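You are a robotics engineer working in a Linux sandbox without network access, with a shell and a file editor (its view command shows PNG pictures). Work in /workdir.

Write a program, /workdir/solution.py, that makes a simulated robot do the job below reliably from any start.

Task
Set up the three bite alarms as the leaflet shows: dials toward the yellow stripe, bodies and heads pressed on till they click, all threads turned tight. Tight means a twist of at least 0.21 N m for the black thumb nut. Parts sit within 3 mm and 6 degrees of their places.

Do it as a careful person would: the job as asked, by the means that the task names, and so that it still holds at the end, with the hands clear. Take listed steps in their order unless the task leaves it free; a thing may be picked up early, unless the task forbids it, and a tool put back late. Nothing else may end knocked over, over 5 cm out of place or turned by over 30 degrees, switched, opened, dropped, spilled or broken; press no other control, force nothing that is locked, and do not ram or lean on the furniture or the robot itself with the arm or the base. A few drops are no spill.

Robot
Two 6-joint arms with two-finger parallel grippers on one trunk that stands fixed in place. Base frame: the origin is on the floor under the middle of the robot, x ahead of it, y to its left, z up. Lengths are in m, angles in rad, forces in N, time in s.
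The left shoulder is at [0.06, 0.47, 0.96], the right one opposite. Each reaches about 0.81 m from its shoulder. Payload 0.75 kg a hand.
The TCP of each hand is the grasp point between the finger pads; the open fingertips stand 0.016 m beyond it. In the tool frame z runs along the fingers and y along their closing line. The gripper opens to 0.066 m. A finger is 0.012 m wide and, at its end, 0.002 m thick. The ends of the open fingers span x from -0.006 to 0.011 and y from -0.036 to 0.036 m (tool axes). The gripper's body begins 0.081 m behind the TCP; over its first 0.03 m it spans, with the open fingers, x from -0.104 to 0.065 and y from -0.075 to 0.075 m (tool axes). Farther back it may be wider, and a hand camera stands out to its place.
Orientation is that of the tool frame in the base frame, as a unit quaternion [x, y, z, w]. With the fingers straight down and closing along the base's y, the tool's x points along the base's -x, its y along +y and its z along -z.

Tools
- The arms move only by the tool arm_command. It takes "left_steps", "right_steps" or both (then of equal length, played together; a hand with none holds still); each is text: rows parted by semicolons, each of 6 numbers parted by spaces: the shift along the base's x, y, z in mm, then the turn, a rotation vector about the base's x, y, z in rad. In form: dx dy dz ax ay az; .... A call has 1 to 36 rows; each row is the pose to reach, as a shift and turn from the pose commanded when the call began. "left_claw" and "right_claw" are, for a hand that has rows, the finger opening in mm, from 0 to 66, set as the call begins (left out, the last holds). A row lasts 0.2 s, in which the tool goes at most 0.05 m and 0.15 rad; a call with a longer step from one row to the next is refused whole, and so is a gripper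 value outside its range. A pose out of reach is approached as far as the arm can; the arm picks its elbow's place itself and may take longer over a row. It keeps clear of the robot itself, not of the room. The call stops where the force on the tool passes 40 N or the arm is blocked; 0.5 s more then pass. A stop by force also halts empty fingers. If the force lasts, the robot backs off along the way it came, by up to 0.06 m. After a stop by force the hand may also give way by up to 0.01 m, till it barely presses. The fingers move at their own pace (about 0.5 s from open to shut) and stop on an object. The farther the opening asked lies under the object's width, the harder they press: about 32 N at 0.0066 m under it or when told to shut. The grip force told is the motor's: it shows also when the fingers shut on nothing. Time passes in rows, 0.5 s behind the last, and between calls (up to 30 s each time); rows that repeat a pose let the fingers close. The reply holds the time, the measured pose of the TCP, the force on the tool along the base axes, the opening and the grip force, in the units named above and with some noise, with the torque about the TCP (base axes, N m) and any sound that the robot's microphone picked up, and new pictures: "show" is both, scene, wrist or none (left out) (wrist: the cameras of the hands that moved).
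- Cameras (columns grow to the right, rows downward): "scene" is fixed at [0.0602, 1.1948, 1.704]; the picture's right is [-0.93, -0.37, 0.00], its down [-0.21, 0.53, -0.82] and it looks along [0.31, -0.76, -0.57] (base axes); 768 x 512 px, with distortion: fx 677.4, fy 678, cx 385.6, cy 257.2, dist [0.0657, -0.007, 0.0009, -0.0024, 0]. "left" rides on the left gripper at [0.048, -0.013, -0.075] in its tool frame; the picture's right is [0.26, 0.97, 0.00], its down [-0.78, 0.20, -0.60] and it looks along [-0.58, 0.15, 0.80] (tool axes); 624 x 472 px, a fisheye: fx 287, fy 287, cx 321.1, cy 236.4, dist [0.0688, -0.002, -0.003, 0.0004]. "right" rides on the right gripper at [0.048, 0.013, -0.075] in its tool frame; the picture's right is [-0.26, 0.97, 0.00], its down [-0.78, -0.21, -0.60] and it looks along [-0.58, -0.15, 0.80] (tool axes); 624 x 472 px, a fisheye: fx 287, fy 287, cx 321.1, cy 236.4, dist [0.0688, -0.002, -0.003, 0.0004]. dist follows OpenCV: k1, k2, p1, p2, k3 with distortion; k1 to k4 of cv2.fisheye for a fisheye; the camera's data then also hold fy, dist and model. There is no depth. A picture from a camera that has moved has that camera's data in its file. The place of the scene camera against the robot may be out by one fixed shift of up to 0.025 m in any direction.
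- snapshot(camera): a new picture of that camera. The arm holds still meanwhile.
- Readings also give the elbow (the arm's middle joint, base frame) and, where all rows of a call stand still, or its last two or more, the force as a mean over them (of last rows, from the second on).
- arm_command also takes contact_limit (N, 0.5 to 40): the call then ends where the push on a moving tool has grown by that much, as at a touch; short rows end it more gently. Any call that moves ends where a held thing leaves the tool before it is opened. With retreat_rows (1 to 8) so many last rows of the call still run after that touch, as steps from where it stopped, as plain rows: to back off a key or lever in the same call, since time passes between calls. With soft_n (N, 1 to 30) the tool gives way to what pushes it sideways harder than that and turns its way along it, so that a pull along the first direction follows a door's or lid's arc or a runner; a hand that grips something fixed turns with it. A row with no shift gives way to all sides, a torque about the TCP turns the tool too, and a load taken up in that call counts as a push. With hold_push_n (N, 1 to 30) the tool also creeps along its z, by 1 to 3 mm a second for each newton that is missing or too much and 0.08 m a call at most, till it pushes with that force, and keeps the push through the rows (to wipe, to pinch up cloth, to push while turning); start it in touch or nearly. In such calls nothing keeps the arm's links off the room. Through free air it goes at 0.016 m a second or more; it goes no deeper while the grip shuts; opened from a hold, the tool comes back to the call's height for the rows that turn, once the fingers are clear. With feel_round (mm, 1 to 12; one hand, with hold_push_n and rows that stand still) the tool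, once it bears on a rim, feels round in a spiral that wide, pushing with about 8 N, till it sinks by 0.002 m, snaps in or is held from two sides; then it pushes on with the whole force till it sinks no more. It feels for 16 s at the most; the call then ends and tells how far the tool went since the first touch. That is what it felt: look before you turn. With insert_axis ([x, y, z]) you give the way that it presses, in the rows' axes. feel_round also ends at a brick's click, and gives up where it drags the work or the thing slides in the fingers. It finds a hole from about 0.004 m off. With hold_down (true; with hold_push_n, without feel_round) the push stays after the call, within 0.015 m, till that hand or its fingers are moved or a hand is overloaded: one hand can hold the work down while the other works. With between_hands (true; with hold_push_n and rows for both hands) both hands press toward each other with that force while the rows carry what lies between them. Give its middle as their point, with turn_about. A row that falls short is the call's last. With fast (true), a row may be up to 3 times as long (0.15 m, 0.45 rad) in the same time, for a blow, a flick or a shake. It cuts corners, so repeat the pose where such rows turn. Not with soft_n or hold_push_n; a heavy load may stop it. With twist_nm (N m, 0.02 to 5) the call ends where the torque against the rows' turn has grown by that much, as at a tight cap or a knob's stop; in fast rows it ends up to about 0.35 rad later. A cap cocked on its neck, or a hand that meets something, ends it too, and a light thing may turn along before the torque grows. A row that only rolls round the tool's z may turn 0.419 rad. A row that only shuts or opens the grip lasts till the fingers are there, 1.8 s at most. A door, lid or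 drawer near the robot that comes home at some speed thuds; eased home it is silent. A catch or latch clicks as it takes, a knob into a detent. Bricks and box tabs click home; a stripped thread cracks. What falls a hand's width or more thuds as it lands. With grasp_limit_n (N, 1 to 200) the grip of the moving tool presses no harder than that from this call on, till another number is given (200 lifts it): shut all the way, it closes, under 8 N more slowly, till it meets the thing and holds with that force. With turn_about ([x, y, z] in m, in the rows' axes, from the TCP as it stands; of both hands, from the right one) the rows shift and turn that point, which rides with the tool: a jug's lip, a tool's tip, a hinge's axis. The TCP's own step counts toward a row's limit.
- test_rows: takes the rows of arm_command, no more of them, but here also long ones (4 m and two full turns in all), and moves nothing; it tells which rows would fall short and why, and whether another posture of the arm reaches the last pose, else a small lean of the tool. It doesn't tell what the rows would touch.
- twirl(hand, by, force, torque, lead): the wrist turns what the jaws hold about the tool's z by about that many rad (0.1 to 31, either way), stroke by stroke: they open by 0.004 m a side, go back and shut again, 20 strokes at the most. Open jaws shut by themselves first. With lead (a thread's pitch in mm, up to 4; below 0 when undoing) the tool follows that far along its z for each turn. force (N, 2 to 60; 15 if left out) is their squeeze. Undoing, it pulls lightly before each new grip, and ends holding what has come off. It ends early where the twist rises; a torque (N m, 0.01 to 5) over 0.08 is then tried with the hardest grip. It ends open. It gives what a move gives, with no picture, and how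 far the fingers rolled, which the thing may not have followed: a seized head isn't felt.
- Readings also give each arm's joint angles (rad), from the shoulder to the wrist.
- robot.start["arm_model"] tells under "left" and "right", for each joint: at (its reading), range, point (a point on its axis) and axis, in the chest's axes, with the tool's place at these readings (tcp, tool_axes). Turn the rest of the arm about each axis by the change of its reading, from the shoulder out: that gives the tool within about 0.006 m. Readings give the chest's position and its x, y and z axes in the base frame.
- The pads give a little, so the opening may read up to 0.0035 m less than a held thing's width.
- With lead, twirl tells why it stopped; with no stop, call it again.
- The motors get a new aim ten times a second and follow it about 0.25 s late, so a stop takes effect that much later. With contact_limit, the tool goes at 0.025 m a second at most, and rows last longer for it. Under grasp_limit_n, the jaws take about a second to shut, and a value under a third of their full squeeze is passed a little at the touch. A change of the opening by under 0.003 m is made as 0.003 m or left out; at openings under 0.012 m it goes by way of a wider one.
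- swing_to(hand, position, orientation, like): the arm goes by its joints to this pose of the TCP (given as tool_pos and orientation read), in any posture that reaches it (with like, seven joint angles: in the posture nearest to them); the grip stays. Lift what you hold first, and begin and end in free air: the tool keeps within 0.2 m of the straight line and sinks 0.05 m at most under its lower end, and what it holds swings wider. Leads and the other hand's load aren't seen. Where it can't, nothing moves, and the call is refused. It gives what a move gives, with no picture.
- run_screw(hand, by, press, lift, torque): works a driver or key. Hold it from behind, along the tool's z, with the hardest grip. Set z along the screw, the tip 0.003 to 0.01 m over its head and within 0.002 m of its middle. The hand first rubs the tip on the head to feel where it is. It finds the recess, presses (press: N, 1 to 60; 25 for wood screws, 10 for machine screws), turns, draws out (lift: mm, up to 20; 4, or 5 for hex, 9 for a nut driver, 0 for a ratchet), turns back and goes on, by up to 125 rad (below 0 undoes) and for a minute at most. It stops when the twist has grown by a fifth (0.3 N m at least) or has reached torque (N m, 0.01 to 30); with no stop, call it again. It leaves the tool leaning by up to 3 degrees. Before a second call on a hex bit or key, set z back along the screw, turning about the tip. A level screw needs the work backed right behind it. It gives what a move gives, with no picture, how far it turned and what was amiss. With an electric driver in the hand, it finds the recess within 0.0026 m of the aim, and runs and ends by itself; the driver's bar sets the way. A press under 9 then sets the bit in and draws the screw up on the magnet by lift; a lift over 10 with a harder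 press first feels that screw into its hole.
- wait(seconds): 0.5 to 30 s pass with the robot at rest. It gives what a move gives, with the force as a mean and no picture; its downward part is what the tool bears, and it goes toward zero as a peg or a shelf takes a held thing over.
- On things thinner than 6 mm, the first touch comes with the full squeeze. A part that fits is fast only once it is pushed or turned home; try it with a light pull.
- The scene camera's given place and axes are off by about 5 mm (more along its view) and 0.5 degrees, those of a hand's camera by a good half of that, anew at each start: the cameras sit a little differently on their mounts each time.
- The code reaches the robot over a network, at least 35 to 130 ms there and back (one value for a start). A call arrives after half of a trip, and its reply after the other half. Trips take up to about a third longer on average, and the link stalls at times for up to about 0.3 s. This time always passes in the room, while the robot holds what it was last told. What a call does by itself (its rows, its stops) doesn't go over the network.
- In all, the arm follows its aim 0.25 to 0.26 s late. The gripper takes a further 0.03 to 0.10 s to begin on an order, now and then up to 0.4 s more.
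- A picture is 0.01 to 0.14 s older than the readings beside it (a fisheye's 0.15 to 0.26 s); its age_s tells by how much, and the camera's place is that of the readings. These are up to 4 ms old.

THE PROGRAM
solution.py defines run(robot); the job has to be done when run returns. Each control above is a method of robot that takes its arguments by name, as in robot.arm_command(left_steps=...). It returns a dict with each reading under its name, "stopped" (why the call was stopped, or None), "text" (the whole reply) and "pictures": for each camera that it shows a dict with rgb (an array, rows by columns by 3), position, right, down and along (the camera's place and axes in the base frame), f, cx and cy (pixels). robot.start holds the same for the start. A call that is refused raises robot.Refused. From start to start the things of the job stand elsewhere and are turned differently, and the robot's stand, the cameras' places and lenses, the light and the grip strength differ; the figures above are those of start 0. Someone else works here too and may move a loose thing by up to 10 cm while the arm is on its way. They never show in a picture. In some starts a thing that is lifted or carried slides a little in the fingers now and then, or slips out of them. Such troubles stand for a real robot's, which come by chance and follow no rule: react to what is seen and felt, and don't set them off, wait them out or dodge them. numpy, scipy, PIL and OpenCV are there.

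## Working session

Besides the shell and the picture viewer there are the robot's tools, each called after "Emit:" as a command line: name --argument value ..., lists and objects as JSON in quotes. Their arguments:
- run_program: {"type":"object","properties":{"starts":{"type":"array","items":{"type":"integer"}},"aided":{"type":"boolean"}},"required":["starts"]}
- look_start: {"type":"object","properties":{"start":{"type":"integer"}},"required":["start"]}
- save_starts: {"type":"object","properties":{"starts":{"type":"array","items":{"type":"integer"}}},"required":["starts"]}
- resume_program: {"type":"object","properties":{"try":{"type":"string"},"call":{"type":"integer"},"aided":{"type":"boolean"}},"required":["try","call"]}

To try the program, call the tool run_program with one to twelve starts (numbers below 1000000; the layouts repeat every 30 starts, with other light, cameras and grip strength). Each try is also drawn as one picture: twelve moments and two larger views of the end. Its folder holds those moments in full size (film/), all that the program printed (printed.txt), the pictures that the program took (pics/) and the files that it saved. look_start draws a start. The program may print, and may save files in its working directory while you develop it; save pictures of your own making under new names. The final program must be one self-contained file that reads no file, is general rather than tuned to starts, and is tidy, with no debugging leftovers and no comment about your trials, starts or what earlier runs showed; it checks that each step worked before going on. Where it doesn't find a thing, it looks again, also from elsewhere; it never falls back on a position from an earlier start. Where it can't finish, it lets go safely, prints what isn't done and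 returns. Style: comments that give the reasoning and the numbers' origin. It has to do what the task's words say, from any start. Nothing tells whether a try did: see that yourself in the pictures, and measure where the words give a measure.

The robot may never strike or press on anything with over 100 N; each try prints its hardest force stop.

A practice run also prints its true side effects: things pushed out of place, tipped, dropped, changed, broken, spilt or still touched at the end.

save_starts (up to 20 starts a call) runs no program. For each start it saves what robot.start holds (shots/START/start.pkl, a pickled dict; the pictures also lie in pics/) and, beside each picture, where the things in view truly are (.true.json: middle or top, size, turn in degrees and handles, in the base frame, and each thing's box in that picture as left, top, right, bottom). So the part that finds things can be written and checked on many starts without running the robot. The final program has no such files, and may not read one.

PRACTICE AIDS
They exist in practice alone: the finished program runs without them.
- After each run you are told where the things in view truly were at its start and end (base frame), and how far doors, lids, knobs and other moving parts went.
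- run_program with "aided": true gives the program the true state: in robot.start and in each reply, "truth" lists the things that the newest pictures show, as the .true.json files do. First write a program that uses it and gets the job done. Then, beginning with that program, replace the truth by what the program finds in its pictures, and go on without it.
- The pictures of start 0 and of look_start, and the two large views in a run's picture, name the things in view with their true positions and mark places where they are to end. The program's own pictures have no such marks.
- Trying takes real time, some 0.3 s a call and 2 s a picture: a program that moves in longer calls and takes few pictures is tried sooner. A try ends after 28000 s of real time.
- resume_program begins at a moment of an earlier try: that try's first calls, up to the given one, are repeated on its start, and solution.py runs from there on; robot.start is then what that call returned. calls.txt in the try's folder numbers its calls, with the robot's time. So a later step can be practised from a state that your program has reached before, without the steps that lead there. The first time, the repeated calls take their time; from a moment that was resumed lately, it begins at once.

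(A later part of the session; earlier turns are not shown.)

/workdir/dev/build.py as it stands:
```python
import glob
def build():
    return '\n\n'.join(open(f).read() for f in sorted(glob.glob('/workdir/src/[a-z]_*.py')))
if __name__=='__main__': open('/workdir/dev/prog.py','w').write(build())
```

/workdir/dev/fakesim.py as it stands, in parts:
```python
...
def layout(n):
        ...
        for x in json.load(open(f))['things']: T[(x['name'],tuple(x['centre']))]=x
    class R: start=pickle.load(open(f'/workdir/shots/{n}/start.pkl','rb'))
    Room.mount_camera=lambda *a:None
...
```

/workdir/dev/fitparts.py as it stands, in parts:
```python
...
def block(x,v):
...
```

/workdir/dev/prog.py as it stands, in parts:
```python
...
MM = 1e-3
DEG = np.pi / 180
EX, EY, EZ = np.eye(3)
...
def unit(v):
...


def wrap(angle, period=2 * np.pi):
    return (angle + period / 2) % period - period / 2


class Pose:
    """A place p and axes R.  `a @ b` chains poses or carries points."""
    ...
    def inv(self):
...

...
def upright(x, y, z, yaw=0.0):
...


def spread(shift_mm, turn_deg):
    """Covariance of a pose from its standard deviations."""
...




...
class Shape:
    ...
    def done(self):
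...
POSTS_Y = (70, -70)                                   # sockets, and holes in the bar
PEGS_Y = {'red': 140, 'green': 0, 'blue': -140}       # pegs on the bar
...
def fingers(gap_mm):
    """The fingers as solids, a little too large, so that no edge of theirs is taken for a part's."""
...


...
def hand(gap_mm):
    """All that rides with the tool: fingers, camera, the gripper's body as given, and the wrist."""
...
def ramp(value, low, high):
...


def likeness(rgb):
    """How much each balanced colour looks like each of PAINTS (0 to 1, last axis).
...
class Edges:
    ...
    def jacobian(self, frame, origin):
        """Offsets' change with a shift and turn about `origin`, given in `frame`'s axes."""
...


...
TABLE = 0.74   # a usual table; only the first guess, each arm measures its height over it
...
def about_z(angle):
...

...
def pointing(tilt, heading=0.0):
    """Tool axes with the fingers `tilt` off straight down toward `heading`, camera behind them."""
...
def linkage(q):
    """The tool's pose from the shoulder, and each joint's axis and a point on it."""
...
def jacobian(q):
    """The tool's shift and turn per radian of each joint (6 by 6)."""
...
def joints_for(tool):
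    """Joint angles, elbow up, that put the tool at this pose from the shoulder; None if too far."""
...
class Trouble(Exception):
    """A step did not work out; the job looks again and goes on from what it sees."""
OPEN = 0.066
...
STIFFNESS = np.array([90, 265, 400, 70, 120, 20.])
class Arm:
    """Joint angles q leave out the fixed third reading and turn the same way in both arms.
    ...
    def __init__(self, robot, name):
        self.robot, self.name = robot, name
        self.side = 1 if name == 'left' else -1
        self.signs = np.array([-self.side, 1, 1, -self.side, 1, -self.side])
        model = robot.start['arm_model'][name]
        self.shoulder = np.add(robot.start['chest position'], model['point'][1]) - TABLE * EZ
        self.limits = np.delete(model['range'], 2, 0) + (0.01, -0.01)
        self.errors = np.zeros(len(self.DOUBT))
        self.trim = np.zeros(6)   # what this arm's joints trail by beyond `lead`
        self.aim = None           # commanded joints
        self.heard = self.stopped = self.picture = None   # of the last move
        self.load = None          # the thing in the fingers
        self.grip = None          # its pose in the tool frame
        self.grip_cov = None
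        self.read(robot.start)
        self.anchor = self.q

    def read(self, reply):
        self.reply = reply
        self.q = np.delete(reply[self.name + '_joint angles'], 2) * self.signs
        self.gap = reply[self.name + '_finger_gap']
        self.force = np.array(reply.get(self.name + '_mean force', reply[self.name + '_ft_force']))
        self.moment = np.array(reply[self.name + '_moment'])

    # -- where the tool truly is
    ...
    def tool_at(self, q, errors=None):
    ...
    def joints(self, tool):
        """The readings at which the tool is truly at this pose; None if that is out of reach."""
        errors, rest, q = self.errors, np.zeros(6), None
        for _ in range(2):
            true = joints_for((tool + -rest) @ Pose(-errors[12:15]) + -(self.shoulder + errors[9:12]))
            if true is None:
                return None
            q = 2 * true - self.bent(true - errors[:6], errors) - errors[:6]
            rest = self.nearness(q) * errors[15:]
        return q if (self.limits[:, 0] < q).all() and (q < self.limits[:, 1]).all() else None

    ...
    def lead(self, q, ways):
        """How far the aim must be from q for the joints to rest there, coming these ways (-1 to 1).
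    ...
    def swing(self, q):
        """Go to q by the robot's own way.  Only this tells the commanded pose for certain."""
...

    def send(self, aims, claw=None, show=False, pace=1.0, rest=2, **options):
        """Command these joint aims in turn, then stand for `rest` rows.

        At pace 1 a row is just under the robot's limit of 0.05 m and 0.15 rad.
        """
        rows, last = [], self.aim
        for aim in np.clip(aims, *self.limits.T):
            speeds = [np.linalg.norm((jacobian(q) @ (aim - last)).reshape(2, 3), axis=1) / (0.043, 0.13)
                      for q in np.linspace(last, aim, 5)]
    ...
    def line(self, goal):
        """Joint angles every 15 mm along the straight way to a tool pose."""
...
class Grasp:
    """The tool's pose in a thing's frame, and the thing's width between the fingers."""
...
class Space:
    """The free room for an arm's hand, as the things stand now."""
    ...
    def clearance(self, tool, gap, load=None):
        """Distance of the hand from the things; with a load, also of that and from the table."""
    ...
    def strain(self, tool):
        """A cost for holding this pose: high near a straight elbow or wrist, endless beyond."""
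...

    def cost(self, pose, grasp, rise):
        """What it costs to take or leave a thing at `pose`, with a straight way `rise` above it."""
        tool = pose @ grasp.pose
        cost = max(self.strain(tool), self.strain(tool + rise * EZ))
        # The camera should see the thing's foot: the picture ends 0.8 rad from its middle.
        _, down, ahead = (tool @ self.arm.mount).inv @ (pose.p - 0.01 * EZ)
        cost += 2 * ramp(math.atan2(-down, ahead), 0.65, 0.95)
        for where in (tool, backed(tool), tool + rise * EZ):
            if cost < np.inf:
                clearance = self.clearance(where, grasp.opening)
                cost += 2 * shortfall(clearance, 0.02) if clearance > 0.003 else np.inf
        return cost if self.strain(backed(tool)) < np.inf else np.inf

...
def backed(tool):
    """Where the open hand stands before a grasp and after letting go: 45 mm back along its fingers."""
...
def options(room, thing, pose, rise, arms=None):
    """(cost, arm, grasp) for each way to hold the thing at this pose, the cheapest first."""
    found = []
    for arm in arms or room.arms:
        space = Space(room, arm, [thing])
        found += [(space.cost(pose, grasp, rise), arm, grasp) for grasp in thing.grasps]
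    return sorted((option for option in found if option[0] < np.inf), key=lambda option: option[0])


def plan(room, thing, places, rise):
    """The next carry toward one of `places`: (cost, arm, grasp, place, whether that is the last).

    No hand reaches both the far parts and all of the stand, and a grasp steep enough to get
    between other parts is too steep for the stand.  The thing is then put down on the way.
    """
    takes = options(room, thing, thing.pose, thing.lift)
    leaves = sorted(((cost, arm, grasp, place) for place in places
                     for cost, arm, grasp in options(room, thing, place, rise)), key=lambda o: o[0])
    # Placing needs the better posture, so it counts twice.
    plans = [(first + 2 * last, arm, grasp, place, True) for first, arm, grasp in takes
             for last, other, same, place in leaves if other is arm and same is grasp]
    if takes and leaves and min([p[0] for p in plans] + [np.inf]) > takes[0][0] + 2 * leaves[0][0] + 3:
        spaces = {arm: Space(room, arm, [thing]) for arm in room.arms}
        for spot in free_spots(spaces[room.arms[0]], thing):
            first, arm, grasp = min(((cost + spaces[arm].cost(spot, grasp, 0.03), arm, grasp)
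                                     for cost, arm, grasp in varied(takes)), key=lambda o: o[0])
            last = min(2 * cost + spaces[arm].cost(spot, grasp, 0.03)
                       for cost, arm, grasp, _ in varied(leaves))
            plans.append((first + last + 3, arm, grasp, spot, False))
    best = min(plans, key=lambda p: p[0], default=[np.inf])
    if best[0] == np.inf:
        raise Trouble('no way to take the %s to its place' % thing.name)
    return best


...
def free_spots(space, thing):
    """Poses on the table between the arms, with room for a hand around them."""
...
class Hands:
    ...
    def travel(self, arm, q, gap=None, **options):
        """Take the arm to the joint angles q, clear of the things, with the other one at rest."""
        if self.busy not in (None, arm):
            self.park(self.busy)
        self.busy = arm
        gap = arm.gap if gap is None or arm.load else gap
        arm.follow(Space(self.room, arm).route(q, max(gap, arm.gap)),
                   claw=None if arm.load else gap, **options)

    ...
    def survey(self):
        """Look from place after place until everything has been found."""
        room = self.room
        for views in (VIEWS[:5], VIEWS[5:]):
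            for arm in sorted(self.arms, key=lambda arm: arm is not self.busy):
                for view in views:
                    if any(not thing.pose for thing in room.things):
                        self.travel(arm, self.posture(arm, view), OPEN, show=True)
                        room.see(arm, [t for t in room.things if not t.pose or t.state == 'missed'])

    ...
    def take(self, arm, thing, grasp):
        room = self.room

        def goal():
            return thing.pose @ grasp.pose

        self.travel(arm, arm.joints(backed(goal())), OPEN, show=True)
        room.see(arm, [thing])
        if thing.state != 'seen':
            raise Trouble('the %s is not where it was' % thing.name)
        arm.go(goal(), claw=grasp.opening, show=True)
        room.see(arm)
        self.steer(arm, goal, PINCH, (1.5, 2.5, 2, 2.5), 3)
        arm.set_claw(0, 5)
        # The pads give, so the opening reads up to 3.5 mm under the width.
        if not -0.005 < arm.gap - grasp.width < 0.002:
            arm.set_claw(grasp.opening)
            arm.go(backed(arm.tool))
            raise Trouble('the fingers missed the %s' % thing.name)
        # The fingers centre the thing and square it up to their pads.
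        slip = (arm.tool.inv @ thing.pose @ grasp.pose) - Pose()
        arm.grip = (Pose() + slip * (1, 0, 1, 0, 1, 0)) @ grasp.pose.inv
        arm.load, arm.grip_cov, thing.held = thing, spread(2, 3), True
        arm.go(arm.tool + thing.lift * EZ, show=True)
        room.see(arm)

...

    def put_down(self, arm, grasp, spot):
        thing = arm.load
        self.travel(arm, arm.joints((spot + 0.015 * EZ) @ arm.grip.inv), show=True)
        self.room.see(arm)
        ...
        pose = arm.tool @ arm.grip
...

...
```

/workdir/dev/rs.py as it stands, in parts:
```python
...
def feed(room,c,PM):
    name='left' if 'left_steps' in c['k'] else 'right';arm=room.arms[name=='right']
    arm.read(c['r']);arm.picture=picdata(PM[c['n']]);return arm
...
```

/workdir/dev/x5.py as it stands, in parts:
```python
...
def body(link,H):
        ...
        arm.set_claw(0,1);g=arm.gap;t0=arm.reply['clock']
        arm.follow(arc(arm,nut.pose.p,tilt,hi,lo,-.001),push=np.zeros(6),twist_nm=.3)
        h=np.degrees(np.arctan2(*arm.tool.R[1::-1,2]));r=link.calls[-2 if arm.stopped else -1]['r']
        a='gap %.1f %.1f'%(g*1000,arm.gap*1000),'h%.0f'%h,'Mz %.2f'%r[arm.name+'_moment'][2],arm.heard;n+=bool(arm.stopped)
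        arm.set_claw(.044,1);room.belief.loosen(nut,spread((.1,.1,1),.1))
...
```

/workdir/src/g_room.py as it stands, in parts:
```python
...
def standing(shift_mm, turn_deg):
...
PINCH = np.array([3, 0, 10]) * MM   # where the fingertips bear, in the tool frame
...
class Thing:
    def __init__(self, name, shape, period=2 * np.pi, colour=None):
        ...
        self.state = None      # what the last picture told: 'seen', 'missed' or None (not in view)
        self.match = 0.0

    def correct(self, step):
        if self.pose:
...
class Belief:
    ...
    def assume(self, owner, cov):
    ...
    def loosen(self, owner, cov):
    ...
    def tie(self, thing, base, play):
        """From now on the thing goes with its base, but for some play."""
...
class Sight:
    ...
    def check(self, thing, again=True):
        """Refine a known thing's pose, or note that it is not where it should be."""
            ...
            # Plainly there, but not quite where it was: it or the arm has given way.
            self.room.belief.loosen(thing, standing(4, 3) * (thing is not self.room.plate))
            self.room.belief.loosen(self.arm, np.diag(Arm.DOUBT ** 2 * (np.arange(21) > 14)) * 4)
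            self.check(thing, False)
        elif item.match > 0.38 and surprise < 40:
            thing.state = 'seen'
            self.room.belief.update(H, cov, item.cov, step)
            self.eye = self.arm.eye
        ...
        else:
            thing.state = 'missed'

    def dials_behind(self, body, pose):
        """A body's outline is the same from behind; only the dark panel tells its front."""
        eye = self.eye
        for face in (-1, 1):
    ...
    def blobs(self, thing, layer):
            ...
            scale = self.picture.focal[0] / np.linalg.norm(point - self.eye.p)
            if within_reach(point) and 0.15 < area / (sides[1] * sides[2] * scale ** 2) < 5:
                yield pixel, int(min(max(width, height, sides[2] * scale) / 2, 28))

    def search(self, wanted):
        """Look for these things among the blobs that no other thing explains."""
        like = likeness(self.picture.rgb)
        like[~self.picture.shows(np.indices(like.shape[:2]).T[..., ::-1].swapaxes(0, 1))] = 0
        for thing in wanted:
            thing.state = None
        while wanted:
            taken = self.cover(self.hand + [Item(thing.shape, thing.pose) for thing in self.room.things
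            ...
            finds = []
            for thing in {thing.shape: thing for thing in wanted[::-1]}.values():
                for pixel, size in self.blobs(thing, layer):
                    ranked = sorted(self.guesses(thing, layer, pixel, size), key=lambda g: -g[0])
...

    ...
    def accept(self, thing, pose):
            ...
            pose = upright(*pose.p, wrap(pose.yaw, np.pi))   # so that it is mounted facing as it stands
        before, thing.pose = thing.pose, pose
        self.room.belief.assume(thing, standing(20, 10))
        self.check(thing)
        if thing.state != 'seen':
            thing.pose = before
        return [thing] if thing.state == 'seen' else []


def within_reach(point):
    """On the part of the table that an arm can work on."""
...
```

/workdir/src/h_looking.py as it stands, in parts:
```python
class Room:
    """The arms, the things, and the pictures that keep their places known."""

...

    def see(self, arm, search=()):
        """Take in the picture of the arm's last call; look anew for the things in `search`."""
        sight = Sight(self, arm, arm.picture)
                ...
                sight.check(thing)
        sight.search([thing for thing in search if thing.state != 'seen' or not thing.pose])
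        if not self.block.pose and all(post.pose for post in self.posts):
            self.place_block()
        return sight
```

View /workdir/start0/pics/000_scene.png

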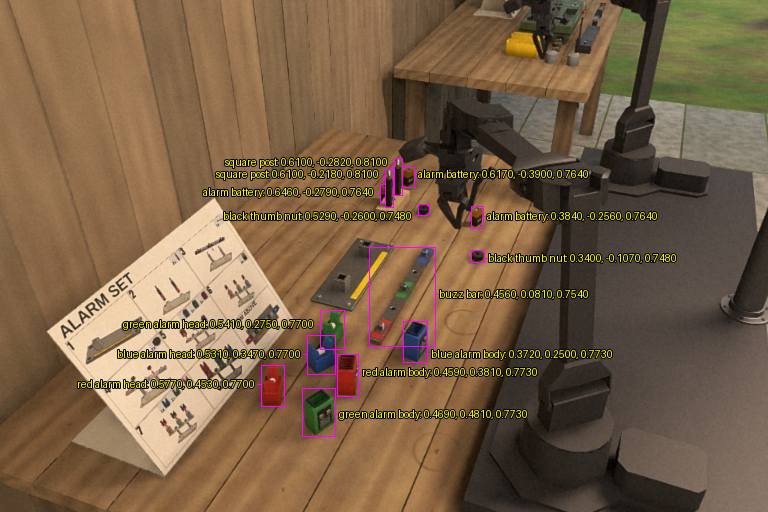

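```bash
cd /workdir; python - <<'E'
s=open('src/f_arm.py').read()
s=s.replace('''        self.heard = self.stopped = self.picture = None   # of the last move
        self.load = None          # the thing in the fingers
        self.grip = None          # its pose in the tool frame
        self.grip_cov = None
''','''        self.stopped = self.picture = None   # of the last move
        self.clicks = 0           # heard during this arm's moves
        self.load = None          # the thing in the fingers
        self.grip = None          # its pose in the tool frame
        self.grip_cov = None
''')
s=s.replace('''        self.force = np.array(reply.get(self.name + '_mean force', reply[self.name + '_ft_force']))
        self.moment = np.array(reply[self.name + '_moment'])
''','''        for line in reply.get('text', '').splitlines():
            self.clicks += line.startswith('heard') and ('snap' in line or 'click' in line)
''')
a=s.index('    def send(')
s=s[:a]+'''    def send(self, aims, claw=None, show=False, wait=0, rest=2, **options):
        """Stand for `wait` rows, command these joint aims in turn, and stand for `rest` rows."""
        rows, last = [self.aim] * wait, self.aim
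        for aim in np.clip(aims, *self.limits.T):
            # Rows stay a little under the robot's limits of 0.05 m and 0.15 rad.
            speeds = [np.linalg.norm((jacobian(q) @ (aim - last)).reshape(2, 3), axis=1) / (0.043, 0.13)
                      for q in np.linspace(last, aim, 5)]
            count = int(max(np.max(speeds), np.abs(aim - last).max() / 0.3)) + 1
            rows += list(np.linspace(last, aim, count + 1)[1:])
            last = aim
        rows += [last] * rest
        if claw is not None:
            options[self.name + '_claw'] = float(np.clip(claw, 0, OPEN) / MM)
        self.stopped = None
        while rows and not self.stopped:
            batch, rows = rows[:36], rows[36:]
            origin = linkage(self.aim)[0]
            steps = [(linkage(row)[0] - origin) / (MM, MM, MM, 1, 1, 1) for row in batch]
            options[self.name + '_steps'] = ';'.join(' '.join('%.6f' % x for x in step) for step in steps)
            reply = self.robot.arm_command(show='wrist' if show and not rows else 'none', **options)
            self.read(reply)
            self.aim, self.stopped, pictures = batch[-1], reply['stopped'], reply['pictures']
            if self.stopped or 'out of reach' in reply['text']:
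                # The robot has changed the commanded pose, and rows count from there.
                self.stopped = self.stopped or 'out of reach'
                self.swing(self.neutral)
                if show:
                    pictures = self.robot.snapshot(camera=self.name)['pictures']
            self.picture = pictures.get(self.name)

    @property
    def neutral(self):
        """The aim that leaves each joint where it is, in the middle of its friction."""
        return self.q + self.lead(self.q, 0)

    def pressing(self, q, force, ways=0):
        """The aim at which the joints, standing at q, press straight down with this force."""
        levers = -jacobian(q)[2]
        # The joints that bear the push have their friction against it.
        ways = np.where(np.abs(levers) > 0.05, np.sign(levers), ways)
        return q + self.lead(q, ways) + force * levers / STIFFNESS

    def follow(self, path, push=None, slow=1, **options):
        """Lead the joints along a list of angles, `slow` rows or more to each, and end with a push."""
        aims, last, ways = [], self.q, np.zeros(6)
        for q in path:
            # A joint with less than 3 mrad to go is left where it is in its friction.
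            now = np.where(np.abs(q - last) > 0.003, np.sign(q - last), ways)
            if (now != ways)[1:3].any():
                # Take up the big joints' friction first, or the small ones would run ahead.
                aims.append(last + self.lead(last, now))
            aims += [between + self.lead(between, now) for between in np.linspace(last, q, slow + 1)[1:]]
            before, last, ways = last, q, now
        if push is not None:
            aims.append(self.pressing(last, push, ways))
        self.send(aims, **options)
        if push is None and not self.stopped:
            # Every call ends about 5 mrad off at random, so the trim is learned slowly.
            short = np.clip(last - self.q, -0.012, 0.012) * (np.abs(last - before) > 0.003)
            self.trim = np.clip(self.trim + 0.15 * short, -0.015, 0.015)

    def reach(self, tool):
        q = self.joints(tool)
        if q is None:
            raise Trouble('a pose is out of the %s arm\\'s reach' % self.name)
        return q

    def go(self, goal, **options):
        """Take the tool straight to a pose, by way of a point every 15 mm."""
        start = self.tool
        way = goal - start
        count = int(max(np.linalg.norm(way[:3]) / 0.015, np.linalg.norm(way[3:]) / 0.1)) + 1
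        path = [self.joints(start + way * i / count) for i in range(1, count)] + [self.reach(goal)]
        self.follow([q for q in path if q is not None], **options)

    def set_claw(self, gap, rows=3, **options):
        self.send([self.neutral], claw=gap, rest=rows, **options)
'''
open('src/f_arm.py','w').write(s)

s=open('src/g_room.py').read()
s=s.replace('''        self.match = 0.0

    def correct''','''        self.doubted = False   # whether a good view has missed it since it was last seen
        self.match = 0.0

    def correct''')
s=s.replace('''            self.room.belief.loosen(thing, standing(4, 3) * (thing is not self.room.plate))
''','''            if thing is not self.room.plate:
                self.room.belief.loosen(thing, standing(1, 1) if thing.place else standing(4, 3))
''')
s=s.replace('''            thing.state = 'seen'
            self.room.belief.update''','''            thing.state, thing.doubted = 'seen', False
            self.room.belief.update''')
s=s.replace('''        else:
            thing.state = 'missed'

''','''        else:
            thing.state = 'missed'
            thing.doubted |= item.seen > 20

''')
s=s.replace('''            if within_reach(point) and 0.15 <''','''            # Someone may have moved it by 10 cm, and a dropped thing may bounce a little farther.
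            near = not thing.pose or np.linalg.norm((point - thing.pose.p)[:2]) < 0.13 + thing.shape.radius
            if near and within_reach(point) and 0.15 <''')
s=s.replace('''            for thing in {thing.shape: thing for thing in wanted[::-1]}.values():
''','''            for thing in {thing.pose or thing.shape: thing for thing in wanted[::-1]}.values():
''')
open('src/g_room.py','w').write(s)

s=open('src/h_looking.py').read()
s=s.replace('''    def see(self, arm, search=()):
        """Take in the picture of the arm's last call; look anew for the things in `search`."""''','''    def astray(self):
        """The loose things whose place is not known."""
        return [thing for thing in self.things
                if not thing.held and not thing.place and (thing.doubted or not thing.pose)]

    def see(self, arm):
        """Take in the picture of the arm's last call, and search it for the things gone astray."""''')
s=s.replace('''        sight.search([thing for thing in search if thing.state != 'seen' or not thing.pose])
''','''        sight.search(self.astray())
''').replace('''        return sight
''','')
open('src/h_looking.py','w').write(s)
s=open('src/g_room.py').read()
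s=s.replace('''        like = likeness(self.picture.rgb)
        like[~''','''        if not wanted:
            return
        like = likeness(self.picture.rgb)
        like[~''').replace('''        for thing in wanted:
            thing.state = None
        while wanted:''','''        while wanted:''')
s=s.replace('''        before, thing.pose = thing.pose, pose
        self.room.belief.assume(thing, standing(20, 10))
        self.check(thing)
        if thing.state != 'seen':
            thing.pose = before
''','''        before, thing.pose = thing.pose, pose
        self.room.belief.assume(thing, standing(20, 10))
        self.check(thing)
        if thing.state != 'seen':
            thing.pose, thing.doubted = before, True
''')
open('src/g_room.py','w').write(s)

s=open('src/i_planning.py').read()
s=s.replace('''        for where in (tool, backed(tool), tool + rise * EZ):
''','''        # The leaflet stands behind the parts, so the hand had best not reach far past them.
        cost += 4 * ramp((tool @ hand(66).cloud)[:, 0].max(), 0.70, 0.76)
        for where in (tool, backed(tool), tool + rise * EZ):
''')
open('src/i_planning.py','w').write(s)
E
cat > src/j_skills.py <<'E'
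# ---------------------------------------------------------------------------
# Handling: looking round, taking, carrying and putting down
# ---------------------------------------------------------------------------

# Where an arm looks from: x and y (toward its own side) of the TCP, its height, the tilt and the roll.
# Together the pictures cover all that the arm can reach, and each spot from two sides.
VIEWS = ((0.40, 0.05, 0.22, 12, 0), (0.27, 0.15, 0.20, 0, 0), (0.42, 0.24, 0.21, 10, 0),
         (0.42, 0.44, 0.21, 10, 0), (0.54, 0.34, 0.21, 12, 0), (0.29, 0.40, 0.20, 0, 0),
         (0.53, 0.17, 0.23, 28, 0), (0.55, 0.52, 0.22, 12, 0),
         (0.64, 0.28, 0.19, 35, 150), (0.50, 0.18, 0.19, 30, 150), (0.58, 0.46, 0.19, 30, 150))
REST = (0.30, 0.52, 0.28, 10, 0)


class Hands:
    def __init__(self, robot):
        self.room = Room(robot)
        self.arms = self.room.arms
        for arm in self.arms:
            arm.swing(self.posture(arm, REST))
        self.busy = None   # the arm that is away from its rest

    @staticmethod
    def posture(arm, view):
        x, y, z, tilt, roll = view
        return joints_for(Pose(np.array([x, arm.side * y, z]) - arm.shoulder,
                               pointing(tilt * DEG) @ about_z(arm.side * roll * DEG)))

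    def look(self, arm):
        """Take in the picture that ended the arm's last move."""
        thing = arm.load
        if thing and arm.gap < 0.003:
            x, y, _ = (arm.tool @ arm.grip).p
            thing.pose, thing.held, thing.doubted, arm.load = upright(x, y, 0), False, True, None
            self.room.belief.assume(thing, standing(10, 10))
            raise Trouble('the %s slipped out of the fingers' % thing.name)
        self.room.see(arm)

    def move(self, arm, tool, **options):
        arm.go(tool, show=True, **options)
        self.look(arm)

    def travel(self, arm, q, look=True):
        """Take the arm to the joint angles q, clear of the things, with the other one at rest."""
        if self.busy not in (None, arm):
            self.park(self.busy)
        self.busy = arm
        for _ in range(3):
            route = Space(self.room, arm).route(q, arm.gap if arm.load else OPEN)
            arm.follow(route, claw=None if arm.load else OPEN, show=look)
            if look:
                self.look(arm)
            if not arm.stopped:
                return
        raise Trouble('the %s arm was stopped on its way' % arm.name)

    def park(self, arm):
        self.travel(arm, self.posture(arm, REST), look=False)
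        self.busy = None

    def survey(self):
        """Look from place after place until everything has been found."""
        for views in (VIEWS[:5], VIEWS[5:]):
            for arm in sorted(self.arms, key=lambda arm: arm is not self.busy):
                for view in views:
                    if not all(thing.pose for thing in self.room.things):
                        self.travel(arm, self.posture(arm, view))

    def find(self, thing):
        """Look for a thing gone astray, first from where its last place shows best."""
        def remoteness(option):
            arm, view = option
            # The camera looks at the table about 0.12 m ahead of the fingers.
            ahead = np.array([view[0] + 0.12 * (view[4] == 0), arm.side * view[1]])
            return np.linalg.norm(ahead - thing.pose.p[:2]) if thing.pose else -arm.side

        for count, (arm, view) in enumerate(sorted(itertools.product(self.arms, VIEWS), key=remoteness)):
            if thing not in self.room.astray():
                return
            if count == 6:
                thing.pose = None   # it may be anywhere
            self.travel(arm, self.posture(arm, view))
        if thing in self.room.astray():
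            raise Trouble('the %s is nowhere to be seen' % thing.name)

    def take(self, arm, thing, grasp):
        planned = thing.pose

        def goal():
            """The tool's pose for the grasp, as long as the thing stays where the plan has it."""
            if thing.doubted or np.linalg.norm(thing.pose @ thing.shape.middle
                                               - planned @ thing.shape.middle) > 0.012:
                raise Trouble('the %s is not where it was' % thing.name)
            return thing.pose @ grasp.pose

        self.travel(arm, arm.reach(backed(goal())))
        thing.doubted |= thing.state != 'seen'
        self.move(arm, goal(), claw=grasp.opening)
        try:
            for _ in range(3):
                off = (goal() @ Pose(PINCH)) - (arm.tool @ Pose(PINCH))
                # Along the pads the grasp must be right; across them the fingers centre the thing.
                if (np.abs(off[:3] @ arm.tool.R) < (0.002, 0.003, 0.0025)).all() and angle_of(off) < 2.5:
                    break
                self.move(arm, goal())
            arm.set_claw(0, 5)
            # The pads give, so the opening reads up to 3.5 mm under the width.
            if not -0.005 < arm.gap - grasp.width < 0.002:
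                raise Trouble('the fingers missed the %s' % thing.name)
        except Trouble:
            self.draw_back(arm, grasp.opening)
            raise
        # The fingers centre the thing and square it up to their pads.
        slip = (arm.tool.inv @ thing.pose @ grasp.pose) - Pose()
        arm.grip = (Pose() + slip * (1, 0, 1, 0, 1, 0)) @ grasp.pose.inv
        arm.load, arm.grip_cov, thing.held = thing, spread(2, 3), True
        self.move(arm, arm.tool + thing.lift * EZ)

    def draw_back(self, arm, gap):
        """Open the fingers, which takes them up to four rows, and draw them back."""
        arm.send([arm.neutral], rest=1)
        self.move(arm, backed(arm.tool), claw=gap, wait=4)

    def let_go(self, arm, pose, base=None):
        """Leave the held thing at this pose, on the table or on a base, and look at it."""
        thing = arm.load
        thing.pose, thing.held, arm.load = pose, False, None
        if base:
            self.room.belief.tie(thing, base, spread((1, 1, 2), 1.5))
        else:
            self.room.belief.assume(thing, standing(3, 3))
        self.draw_back(arm, arm.gap + 0.018)

    def put_down(self, arm, spot):
        self.travel(arm, arm.reach((spot + 0.015 * EZ) @ arm.grip.inv))
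        for depth in (0.002, 0.005, 0.008):
            self.move(arm, (spot + -depth * EZ) @ arm.grip.inv, push=1)
            pose = arm.tool @ arm.grip
            if pose.p[2] < 0.002:
                break
        self.let_go(arm, upright(*pose.p[:2], 0, pose.yaw))

    def set_aside(self, arm):
        """Put the held thing on the best free spot that can be reached with the grip as it is."""
        space = Space(self.room, arm)
        spot = min(free_spots(space, arm.load), default=None,
                   key=lambda spot: space.cost(spot, arm.grip.inv, arm.gap + 0.018, 0.03))
        if not spot:
            raise Trouble('no room to put the %s down' % arm.load.name)
        self.put_down(arm, spot)
E
cat > src/k_mounting.py <<'E'
# ---------------------------------------------------------------------------
# Mounting: getting a held part into its place and making it fast
# ---------------------------------------------------------------------------

# Offsets (mm, along the view and across it) of one try after another; distance is seen least well.
PECKS = ((0, 0), (0, 0), (-1.5, 0), (1.5, 0), (0, 1), (0, -1), (-3, 0), (3, 0), (-1.5, -1), (1.5, 1),
         (-1.5, 1), (1.5, -1), (0, 2), (0, -2))

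TWIST = 0.35   # N m: the 0.21 asked for, and room for the error of a torque reckoned from the motors
PITCH = 1.25 * MM   # of the studs' M8 thread


class Place:
    """Where a part belongs: at `seat` on its base, after going `depth` mm into or over it.

    It may first touch something at `mouth` mm over the seat.
    """

    def __init__(self, base, seat, depth, mouth=None):
        self.base, self.seat = base, seat
        self.depth, self.mouth = depth * MM, (mouth or depth) * MM

    @property
    def pose(self):
        return self.base.pose @ self.seat

    def holds(self, pose):
        """Well within the 3 mm and 6 degrees that the task allows."""
        off = pose - self.pose
        return np.linalg.norm(off[:2]) < 0.003 and off[2] < 0.0022 and angle_of(off) < 5


class Fitter(Hands):
    @staticmethod
    def over(arm, place, height):
        """The tool's pose that holds the load this high over its place."""
        return (place.pose + height * EZ) @ arm.grip.inv

    def offset(self, arm, place):
        """Look, and tell how the load lies from its place.  A touch may have shifted the grip."""
        arm.grip_cov = arm.grip_cov + spread(0.5, 1)
        self.look(arm)
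        return (arm.tool @ arm.grip) - place.pose

    def hover(self, arm, place):
        self.travel(arm, arm.reach(self.over(arm, place, place.mouth + 0.016)))
        for _ in range(3):
            off = (arm.tool @ arm.grip) - place.pose
            if np.linalg.norm(off[:2]) < 0.003 and angle_of(off) < 2:
                return
            self.move(arm, self.over(arm, place, place.mouth + 0.008))

    def enter(self, arm, place):
        """Peck the load into its place: down lightly, to and fro on the rim, look, and up again."""
        self.hover(arm, place)
        ahead = unit(arm.tool.R[:, 2] * (1, 1, 0))
        across = np.cross(EZ, ahead)
        # Only toward the shoulder and back is the arm stiff enough to slide a thing on the rim.
        outward = unit((arm.tool.p - arm.shoulder) * (1, 1, 0))
        top, bias = place.mouth - place.depth + 0.005, np.zeros(3)
        for far, aside in PECKS:
            shift = (far * ahead + aside * across) * MM
            rim = self.over(arm, place, place.depth) + (shift + bias)
            path = [rim + top * EZ] + [rim + (out * outward + up * EZ) * MM
                                       for out, up in ((0, 2), (1, -2.5), (-2.5, -3), (0, -3.5))]
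            arm.follow([arm.reach(tool) for tool in path], push=3, slow=3, show=True)
            off = self.offset(arm, place)
            if off[2] < place.depth - min(0.0035, place.depth / 3):
                return
            # Where it landed off its aim, the next aim makes up for half of that.
            top, bias = 0.005, np.clip(bias + 0.5 * (shift - off[:3]) * (1, 1, 0), -0.003, 0.003)
        raise Trouble('the %s does not go in' % arm.load.name)

    def press(self, arm, place, force, **options):
        """Press toward the seat.  The aim only ever goes down, or the part might come out again."""
        arm.send([arm.pressing(arm.reach(self.over(arm, place, 0)), force)], rest=3, **options)

    def leave(self, arm, place):
        """Let go of a part that is in its place, and see that it stays there."""
        thing = arm.load
        self.let_go(arm, arm.tool @ arm.grip, place.base)
        if thing.state == 'seen' and not place.holds(thing.pose):
            raise Trouble('the %s does not sit right' % thing.name)
        thing.place = place

    def seat(self, arm, place):
        """Posts, bar and batteries only slide home, but may sit tight."""
        self.enter(arm, place)
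        for force in (6, 14, 22, 28):
            self.press(arm, place, force, show=True)
            self.offset(arm, place)
            if place.holds(arm.tool @ arm.grip):
                return self.leave(arm, place)
        raise Trouble('the %s does not go home' % arm.load.name)

    def snap(self, arm, place):
        """Bodies and heads click at 5 to 25 N; the push grows until one is heard."""
        clicks = arm.clicks
        self.enter(arm, place)
        for force in (10, 16, 21, 26, 30, 34):
            if arm.clicks == clicks and not arm.stopped:
                self.press(arm, place, force)
        arm.send([arm.neutral], show=True)
        self.offset(arm, place)
        if arm.clicks == clicks:
            raise Trouble('the %s does not click' % arm.load.name)
        self.leave(arm, place)

    def screw(self, arm, place):
        """Set the nut on its stud and turn it down, stroke by stroke, until it is tight."""
        nut = arm.load
        self.enter(arm, place)
        self.let_go(arm, Pose(np.r_[place.pose.p[:2], (arm.tool @ arm.grip).p[2]]), place.base)
        nut.place = place
        try:
            self.tighten(arm, nut)
        except Trouble:
            nut.place = None
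            raise

    def sweep(self, arm, nut):
        """The tilt that lets the hand swing farthest round the nut, and that swing's headings."""
        space = Space(self.room, arm, [nut] + self.room.posts)
        best = []
        for tilt in range(30, 66, 5):
            grasps = [Grasp(13, 30, heading, tilt) for heading in range(100, -101, -5)]
            for free, run in itertools.groupby(grasps, lambda grasp: space.cost(
                    Pose(nut.place.pose.p + 0.004 * EZ), grasp.pose, 0.046, 0) < 5):
                best = max(best, list(run) * int(free), key=len)
        if len(best) < 5:
            raise Trouble('no room to turn the nut')
        return best

    def tighten(self, arm, nut):
        """The tool cannot stand upright this far out, so the whole hand swings round the nut."""
        grasps = self.sweep(arm, nut)

        def arc(some, sink=0.0):
            return [arm.reach(Pose(nut.pose.p - sink * EZ) @ grasp.pose) for grasp in some]

        self.travel(arm, arm.reach(backed(Pose(nut.pose.p) @ grasps[0].pose)))
        self.move(arm, Pose(nut.pose.p) @ grasps[0].pose, claw=0.046)
        stroke = (grasps[0].heading - grasps[-1].heading) / 360
        stops = 0
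        # The nut starts 7.5 mm over its seat; two more turns allow for fingers that slip.
        for count in range(int((0.0075 / PITCH + 2) / stroke) + 3):
            low = (nut.pose - nut.place.pose)[2] < 0.002
            arm.set_claw(0, 2)
            arm.follow(arc(grasps[::2] + grasps[-1:], 0.001), push=0, slow=1 + low, twist_nm=TWIST)
            stops = stops + 1 if arm.stopped and arm.gap > 0.025 else 0
            heading = np.arctan2(arm.tool.R[1, 2], arm.tool.R[0, 2]) / DEG
            self.room.belief.loosen(nut, spread((0.1, 0.1, 0.5), 0.1))
            arm.send([arm.neutral], claw=0.046, rest=2)
            show = bool(low or stops or count % 3 == 2)
            arm.follow(arc([g for g in grasps[::-2] if g.heading > heading] + grasps[:1]), show=show)
            if show:
                self.look(arm)
            if stops >= 2 and nut.place.holds(Pose(nut.pose.p, nut.place.pose.R)):
                return self.move(arm, backed(arm.tool))
        self.move(arm, backed(arm.tool))
        raise Trouble('the nut does not get tight')
E
cat > src/z_job.py <<'E'
# ---------------------------------------------------------------------------
# The job, in the leaflet's order
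# ---------------------------------------------------------------------------

def turns(count, y, z):
    """A seat at y and z (mm) on its base, in each of the turns that look alike."""
    return [upright(0, y * MM, z * MM, 2 * np.pi * k / count) for k in range(count)]


class Job(Fitter):
    def steps(self):
        """Name, the things that will do, their places, and the way to mount them."""
        room = self.room
        for side, y in zip(('left', 'right'), POSTS_Y):
            yield side + ' post', room.posts, [Place(room.plate, s, 32) for s in turns(4, y, 8)], self.seat
        yield 'bar', [room.bar], [Place(room.plate, s, 27.5) for s in turns(1, 0, 108)], self.seat
        for side, post in zip(('left', 'right'), sorted(room.posts, key=lambda post: -post.pose.p[1])):
            yield side + ' nut', room.nuts, [Place(post, s, 14) for s in turns(12, 0, 114)], self.screw
        for colour, body in room.bodies.items():
            seats = turns(1, PEGS_Y[colour], 13.8)
            yield body.name, [body], [Place(room.bar, s, 14) for s in seats], self.snap
        for colour, body in room.bodies.items():
            yield colour + ' battery', room.batteries, [Place(body, s, 26) for s in turns(1, 0, 40.6)], self.seat
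        for colour, head in room.heads.items():
            # The head passes over the battery, which stands 22 mm out of the collar.
            seats = turns(1, 0, 62.7)
            yield head.name, [head], [Place(room.bodies[colour], s, 4, 26) for s in seats], self.snap

    def bring(self, things, places):
        """Get one of these things into a hand that can mount it; returns that arm and the place."""
        for _ in range(4):
            loose = [thing for thing in things if not thing.place]
            for thing in loose:
                if all(other in self.room.astray() for other in loose):
                    self.find(thing)
            poses = [place.pose for place in places]
            cost, thing, arm, grasp, goal = min(
                (plan(self.room, thing, poses, places[0].mouth + 0.01)
                 for thing in loose if thing not in self.room.astray()), key=lambda carry: carry[0])
            if cost == np.inf:
                break
            self.take(arm, thing, grasp)
            if goal in poses:
                return arm, places[poses.index(goal)]
            self.put_down(arm, goal)
        raise Trouble('no way to take the %s to its place' % things[0].name)

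    def recover(self):
        """After trouble, get the hands empty."""
        for arm in self.arms:
            if arm.load:
                self.move(arm, arm.tool + 0.035 * EZ)
                self.set_aside(arm)

    def mount(self, name, things, places, fasten):
        for _ in range(6):
            try:
                self.recover()
                return fasten(*self.bring(things, places))
            except Trouble as trouble:
                print('%s: %s' % (name, trouble))
        raise Trouble('the %s is not mounted' % name)

    def work(self):
        self.survey()
        for step in self.steps():
            self.mount(*step)
        self.park(self.busy)


def run(robot):
    Job(robot).work()
E
python - <<'E'
s=open('/workdir/src/a_base.py').read()
s=s.replace('''def wrap(''','''def angle_of(step):
    """The turn in a shift and turn, in degrees."""
    return np.linalg.norm(step[3:]) / DEG


def wrap(''')
open('/workdir/src/a_base.py','w').write(s)
s=open('/workdir/src/i_planning.py').read()
s=s.replace('''    def cost(self, pose, grasp, rise):
        """What it costs to take or leave a thing at `pose`, with a straight way `rise` above it."""
        tool = pose @ grasp.pose
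        cost = max(self.strain(tool), self.strain(tool + rise * EZ))
''','''    def cost(self, pose, hold, opening, rise):
        """What it costs to take or leave a thing at `pose`, with a straight way `rise` above it."""
        tool = pose @ hold
        cost = self.strain(tool)
        if cost == np.inf:
            return cost
        cost = max(cost, self.strain(tool + rise * EZ))
''').replace("self.clearance(where, grasp.opening)","self.clearance(where, opening)")
s=s.replace("space.cost(pose, grasp, rise)","space.cost(pose, grasp.pose, grasp.opening, rise)").replace("spaces[arm].cost(spot, grasp, 0.03)","spaces[arm].cost(spot, grasp.pose, grasp.opening, 0.03)")
s=s.replace("(cost, arm, grasp, place, whether that is the last)","(cost, thing, arm, grasp, where it ends)")
s=s.replace("(first + 2 * last, arm, grasp, place, True)","(first + 2 * last, thing, arm, grasp, place)").replace("(first + last + 3, arm, grasp, spot, False)","(first + last + 3, thing, arm, grasp, spot)")
s=s.replace('''    best = min(plans, key=lambda p: p[0], default=[np.inf])
    if best[0] == np.inf:
        raise Trouble('no way to take the %s to its place' % thing.name)
    return best
''','''    return min(plans, key=lambda p: p[0], default=(np.inf, thing, None, None, None))
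''')
open('/workdir/src/i_planning.py','w').write(s)
E
cat > dev/harness.py <<'E'
"""Dev wrapper: counts calls, logs every call and every look, saves checkpoints."""
import pickle, copy, time, io, sys, traceback, os
import numpy as np
import prog
from prog import *
np.set_printoptions(suppress=True,linewidth=200,precision=1)
class Link:
    Refused=Exception
    def __init__(s,robot,n=0): s.r,s.n,s.start,s.calls=robot,n,robot.start,[];s.Refused=getattr(robot,'Refused',Exception);s.wait=0;s.last=robot.start
    def __getattr__(s,name):
        if name.startswith('__'): raise AttributeError(name)
        def call(**k):
            t=time.time();r=getattr(s.r,name)(**k);s.n+=1;s.wait+=time.time()-t
            s.calls.append(dict(n=s.n,name=name,k=k,pics=list(r.get('pictures',{})),r={a:b for a,b in r.items() if a!='pictures'}));s.last=r
            if 'twist_nm' in k:
                h='left' if 'left_steps' in k else 'right';note('  stroke Mz %.2f gap %.1f'%(r[h+'_moment'][2],r[h+'_finger_gap']*1000),(r['stopped'] or '')[:75])
            elif r['stopped']: note('STOP',r['stopped'][:150])
            if 'out of reach' in r['text']: note('REACH',[l[-110:] for l in r['text'].splitlines() if 'out of reach' in l])
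            [note('HEARD',l) for l in r['text'].splitlines() if l.startswith('heard')]
            return r
        return call
    def __reduce__(s): return (type(None),())
LINK=None;LOOKS=[];T0=time.time()
def note(*a):
    with open('notes.txt','a') as f: f.write('%3d '%LINK.n+' '.join(str(x) for x in a)+'\n')
prog.print=lambda *a:(note('PRINT',*a),print(*a))
def mm(v): return np.r_[v[:3]*1000,np.degrees(v[3:])].round(1)
def force(arm): return np.array(arm.reply.get(arm.name+'_mean force',arm.reply[arm.name+'_ft_force']))
def wrapm(cls,name):
    def deco(f):
        g=getattr(cls,name);setattr(cls,name,lambda *a,**k:f(g,*a,**k));return f
    return deco
@wrapm(Room,'see')
def see(g,room,arm):
    before={t:(t.pose,t.doubted) for t in room.things};grip=arm.grip if arm.load else None
    g(room,arm)
    for t,(p,d) in before.items():
        if t.held: continue
        if p and t.pose and np.linalg.norm(t.pose.p-p.p)>.012: note('  MOVED',t.name,p.p*1000,mm(t.pose-p),'%.2f'%t.match)
        elif t.doubted and not d and not t.place: note('  doubt',t.name,'%.2f'%t.match)
    if grip:
        d=(arm.grip@Pose(grip.inv@PINCH))-(grip@Pose(grip.inv@PINCH))
        if np.linalg.norm(d[:3])>.003 or angle_of(d)>4 or arm.load.state!='seen': note('  SLID',mm(d),'gap %.1f'%(arm.gap*1000),arm.load.state,'%.2f'%arm.load.match)
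    LOOKS.append(dict(n=LINK.n,arm=arm.name,eye=arm.eye,tool=arm.tool,mount=arm.mount,gap=arm.gap,balance=arm.balance,q=arm.q,errors=arm.errors.copy(),
        load=room.things.index(arm.load) if arm.load else None,grip=arm.grip,block=room.block.pose,
        things=[(t.name,t.pose,t.held,t.state,t.match) for t in room.things]))
@wrapm(Fitter,'offset')
def offset(g,H,arm,place):
    off=g(H,arm,place);note('  '+sys._getframe(2).f_code.co_name,mm(off),'F',force(arm),'m%.2f'%arm.load.match,'base',place.base.state,'%.2f'%place.base.match);return off
@wrapm(Hands,'take')
def take(g,H,arm,thing,grasp):
    note('take',thing.name,arm.name,grasp.heading,grasp.tilt,grasp.height,(thing.pose.p*1000).round());g(H,arm,thing,grasp)
    note('  took gap %.1f'%(arm.gap*1000),mm(arm.grip-grasp.pose.inv),'m%.2f'%thing.match)
@wrapm(Hands,'put_down')
def put_down(g,H,arm,spot):
    t=arm.load;g(H,arm,spot);note('  put',(spot.p*1000).round(),mm(t.pose-spot),t.state,'%.2f'%t.match)
@wrapm(Fitter,'leave')
def leave(g,H,arm,place):
    t=arm.load
    try: g(H,arm,place)
    finally: note('  left',mm(t.pose-place.pose),t.state,'%.2f'%t.match)
@wrapm(Fitter,'sweep')
def sweep(g,H,arm,nut):
    r=g(H,arm,nut);note('  sweep',r[0].tilt,r[0].heading,r[-1].heading);return r
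@wrapm(Hands,'look')
def look(g,H,arm):
    g(H,arm);f=sys._getframe(2)
    if f.f_code.co_name=='tighten': n=f.f_locals['nut'];note('  nut',mm(n.pose-n.place.pose)[:3],n.state,'%.2f'%n.match)
@wrapm(Job,'survey')
def survey(g,H):
    if not hasattr(H,'done'): g(H);H.done=[];note('survey',[t.name for t in H.room.astray()]);checkpoint(H,'survey')
UNTIL=[None]
@wrapm(Job,'mount')
def mount(g,H,name,*a):
    if name in H.done: return
    if name==UNTIL[0]: raise SystemExit
    note('==',name,'clock %.0f real %.0f wait %.0f'%(LINK.last['clock'],time.time()-T0,LINK.wait));g(H,name,*a);H.done.append(name);checkpoint(H,name);end()
def checkpoint(job,name):
    keep=[a.reply for a in job.arms];sh=[(t.shape,t.grasps) for t in job.room.things]
    for a in job.arms: a.picture=None;a.reply={k:v for k,v in a.reply.items() if k!='pictures'}
    for t in job.room.things: t.shape=t.grasps=None
    pickle.dump((LINK.n,job),open('cp_%03d_%s.pkl'%(LINK.n,name.replace(' ','_')),'wb'))
    for a,r in zip(job.arms,keep): a.reply=r
    for t,x in zip(job.room.things,sh): t.shape,t.grasps=x
def begin(robot,cp=None):
    global LINK
    LINK=Link(robot)
    if not cp: return LINK,Job(LINK)
    LINK.n,job=pickle.load(open(cp,'rb'))
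    job.room.robot=LINK
    for a in job.arms: a.robot=LINK
    fresh=Room.__new__(Room)
    _m=Room.mount_camera;Room.mount_camera=lambda *a:None
    class R: start=pickle.load(open('/workdir/shots/0/start.pkl','rb'))
    fresh.__init__(R);Room.mount_camera=_m
    for a,b in zip(job.room.things+[job.room.block]+job.arms,fresh.things+[fresh.block]+fresh.arms):
        for k,v in vars(b).items():
            if k in('shape','grasps','rests') or not hasattr(a,k): setattr(a,k,v)
    return LINK,job
def end():
    pickle.dump(dict(looks=LOOKS,calls=LINK.calls),open('log.pkl','wb'))
def main(robot,cp=None,until=None):
    UNTIL[0]=until;link,job=begin(robot,cp)
    try: job.work()
    except SystemExit: pass
    except Exception: note(traceback.format_exc());print(traceback.format_exc()[-400:])
    note('== end clock %.0f real %.0f wait %.0f'%(LINK.last['clock'],time.time()-T0,LINK.wait));end()
E
cat > dev/mk.sh <<'E'
#!/bin/bash
# mk.sh [checkpoint [until]] : dev solution with the logging harness
cd /workdir; python dev/build.py
cat > solution.py <<F
import sys;sys.path.insert(0,'/workdir/dev')
from harness import main
def run(robot): main(robot,'${1:+/workdir/$1}' or None,'$2' or None)
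F
E
chmod +x dev/mk.sh
cat > dev/dry.py <<'E'
"""Dry run of solution.py on a kinematic stand-in with a perfect eye: python dev/dry.py START [cp]"""
import sys,os,runpy,time
exec(open('/workdir/dev/fakesim.py').read())
CP=len(sys.argv)>2;n=int(sys.argv[1]);true=layout(n);D='/tmp/dry%s'%os.environ.get('D','');os.makedirs(D,exist_ok=True);os.chdir(D);os.system('rm -f %s/*'%D)
def mount(room,arm,data): arm.balance=np.ones(3,np.float32);arm.mount=Pose((.048,0,-.075),np.array([[0,1,0],[-.8,0,-.6],[-.6,0,.8]]).T)
Room.mount_camera=mount
def see(room,arm):
    room.block.pose=room.block.pose or true.block.pose
    for a,b in zip(room.things,true.things):
        if not a.pose: a.pose=b.pose
        a.state,a.match,a.doubted='seen',.8,False
        if a.place: a.pose=a.place.pose
Room.see=see
def local(name):
    w=sys._getframe()
    while w and name not in w.f_locals: w=w.f_back
    return w and w.f_locals[name]
class Fake:
    Refused=ValueError
    start=pickle.load(open(f'/workdir/shots/{n}/start.pkl','rb'))
    def __init__(s): s.r=dict(s.start,text='');s.cmd={};s.A={h:Arm(s,h) for h in('left','right')}
    def put(s,h):
        A=s.A[h];q=joints_for(s.cmd[h]);assert q is not None
        q=np.clip(A.q,q-A.lead(q,1),q-A.lead(q,-1));A.q=q
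        s.r=dict(s.r,stopped=None,text='');s.r[h+'_joint angles']=np.insert(q*A.signs,2,0);s.r['clock']+=1;return s.r
    def snapshot(s,camera): return s.r
    def swing_to(s,hand,position,orientation,like):
        s.cmd[hand]=Pose(np.array(position)-s.A[hand].shoulder-TABLE*EZ,Rotation.from_quat(orientation).as_matrix());return s.put(hand)
    def arm_command(s,**k):
        h='left' if 'left_steps' in k else 'right';R=np.array([list(map(float,x.split())) for x in k[h+'_steps'].split(';')])*([1e-3]*3+[1]*3)
        P=[s.cmd[h]]+[s.cmd[h]+x for x in R];D=np.array([b-a for a,b in zip(P,P[1:])])
        assert len(R)<=36 and np.linalg.norm(D[:,:3],axis=1).max()<.05 and np.linalg.norm(D[:,3:],axis=1).max()<.15
        for p in P[1:]: s.cmd[h]=p;s.put(h);s.r['clock']-=.8
        if h+'_claw' in k:
            g=local('grasp');s.r[h+'_finger_gap']=k[h+'_claw']*MM or (g.width-.001 if g else .029)
        r=s.put(h);arm,place=local('arm'),local('place')
        if place and arm.load and (arm.tool_at(s.A[h].q)@arm.grip-place.pose)[2]<0:
            q=s.A[h].q=arm.joints(place.pose@arm.grip.inv);r[h+'_joint angles']=np.insert(q*arm.signs,2,0)
            if local('force')==16 and local('clicks') is not None: r['text']='heard: snap'
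        if 'twist_nm' in k and local('count')>2: r['stopped']='twist'
        return r
F=Fake()
if CP:
    import harness;_b=harness.begin
    def begin(robot,cp):
        link,job=_b(robot,cp)
        for a in job.arms: F.cmd[a.name]=linkage(a.aim)[0];F.A[a.name].q=a.q;F.r[a.name+'_joint angles']=np.insert(a.q*a.signs,2,0);F.r[a.name+'_finger_gap']=a.gap
        return link,job
    harness.begin=begin
t0=time.time();runpy.run_path('/workdir/solution.py')['run'](F);print('dry: %.0fs cpu, %.0fs robot'%(time.time()-t0,F.r['clock']))
E
dev/mk.sh; python dev/dry.py 0; grep -E "take|==|put|sweep" /tmp/dry/notes.txt | cut -c1-90
```

```text
left nut: the nut does not get tight
left nut: the nut does not get tight
left nut: the nut does not get tight
left nut: the nut does not get tight
left nut: the nut does not get tight
left nut: the nut does not get tight
',name,'clock %.0f real %.0f wait %.0f'%(LINK.last['clock'],time.time()-T0,LINK.wait));g(H,name,*a);H.done.append(name);checkpoint(H,name);end()
                                                                                                   ~^^^^^^^^^^^
  File "/workdir/dev/prog.py", line 1790, in mount
    raise Trouble('the %s is not mounted' % name)
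prog.Trouble: the left nut is not mounted

dry: 59s cpu, 3339s robot
  3 == left post clock 7 real 0 wait 0
  3 take post right 0 15 85 [ 610. -282.    6.]
 12   put [380.  -0.   0.] [-1.  -0.3  0.   0.   0.  -0. ] seen 0.80
 12 take post left -90 30 85 [379.  -0.   0.]
 22 == right post clock 68 real 6 wait 0
 22 take post right 90 55 60 [ 610. -218.    6.]
 32 == bar clock 103 real 7 wait 0
 32 take bar left 0 50 21 [456.  81.   0.]
 42 == left nut clock 136 real 8 wait 0
 42 take nut left -30 30 12.5 [ 340. -107.    0.]
 50   sweep 45 30 -100
178 take nut left -30 35 12.5 [590. 120. 122.]
186   sweep 45 30 -100
314 take nut left -30 35 12.5 [590. 120. 122.]
322   sweep 45 30 -100
450 take nut left -30 35 12.5 [590. 120. 122.]
458   sweep 45 30 -100
586 take nut left -30 35 12.5 [590. 120. 122.]
594   sweep 45 30 -100
722 take nut left -30 35 12.5 [590. 120. 122.]
730   sweep 45 30 -100
    note('==',name,'clock %.0f real %.0f wait %.0f'%(LINK.last['clock'],time.time()-T0,LIN
858 == end clock 3339 real 59 wait 3
```

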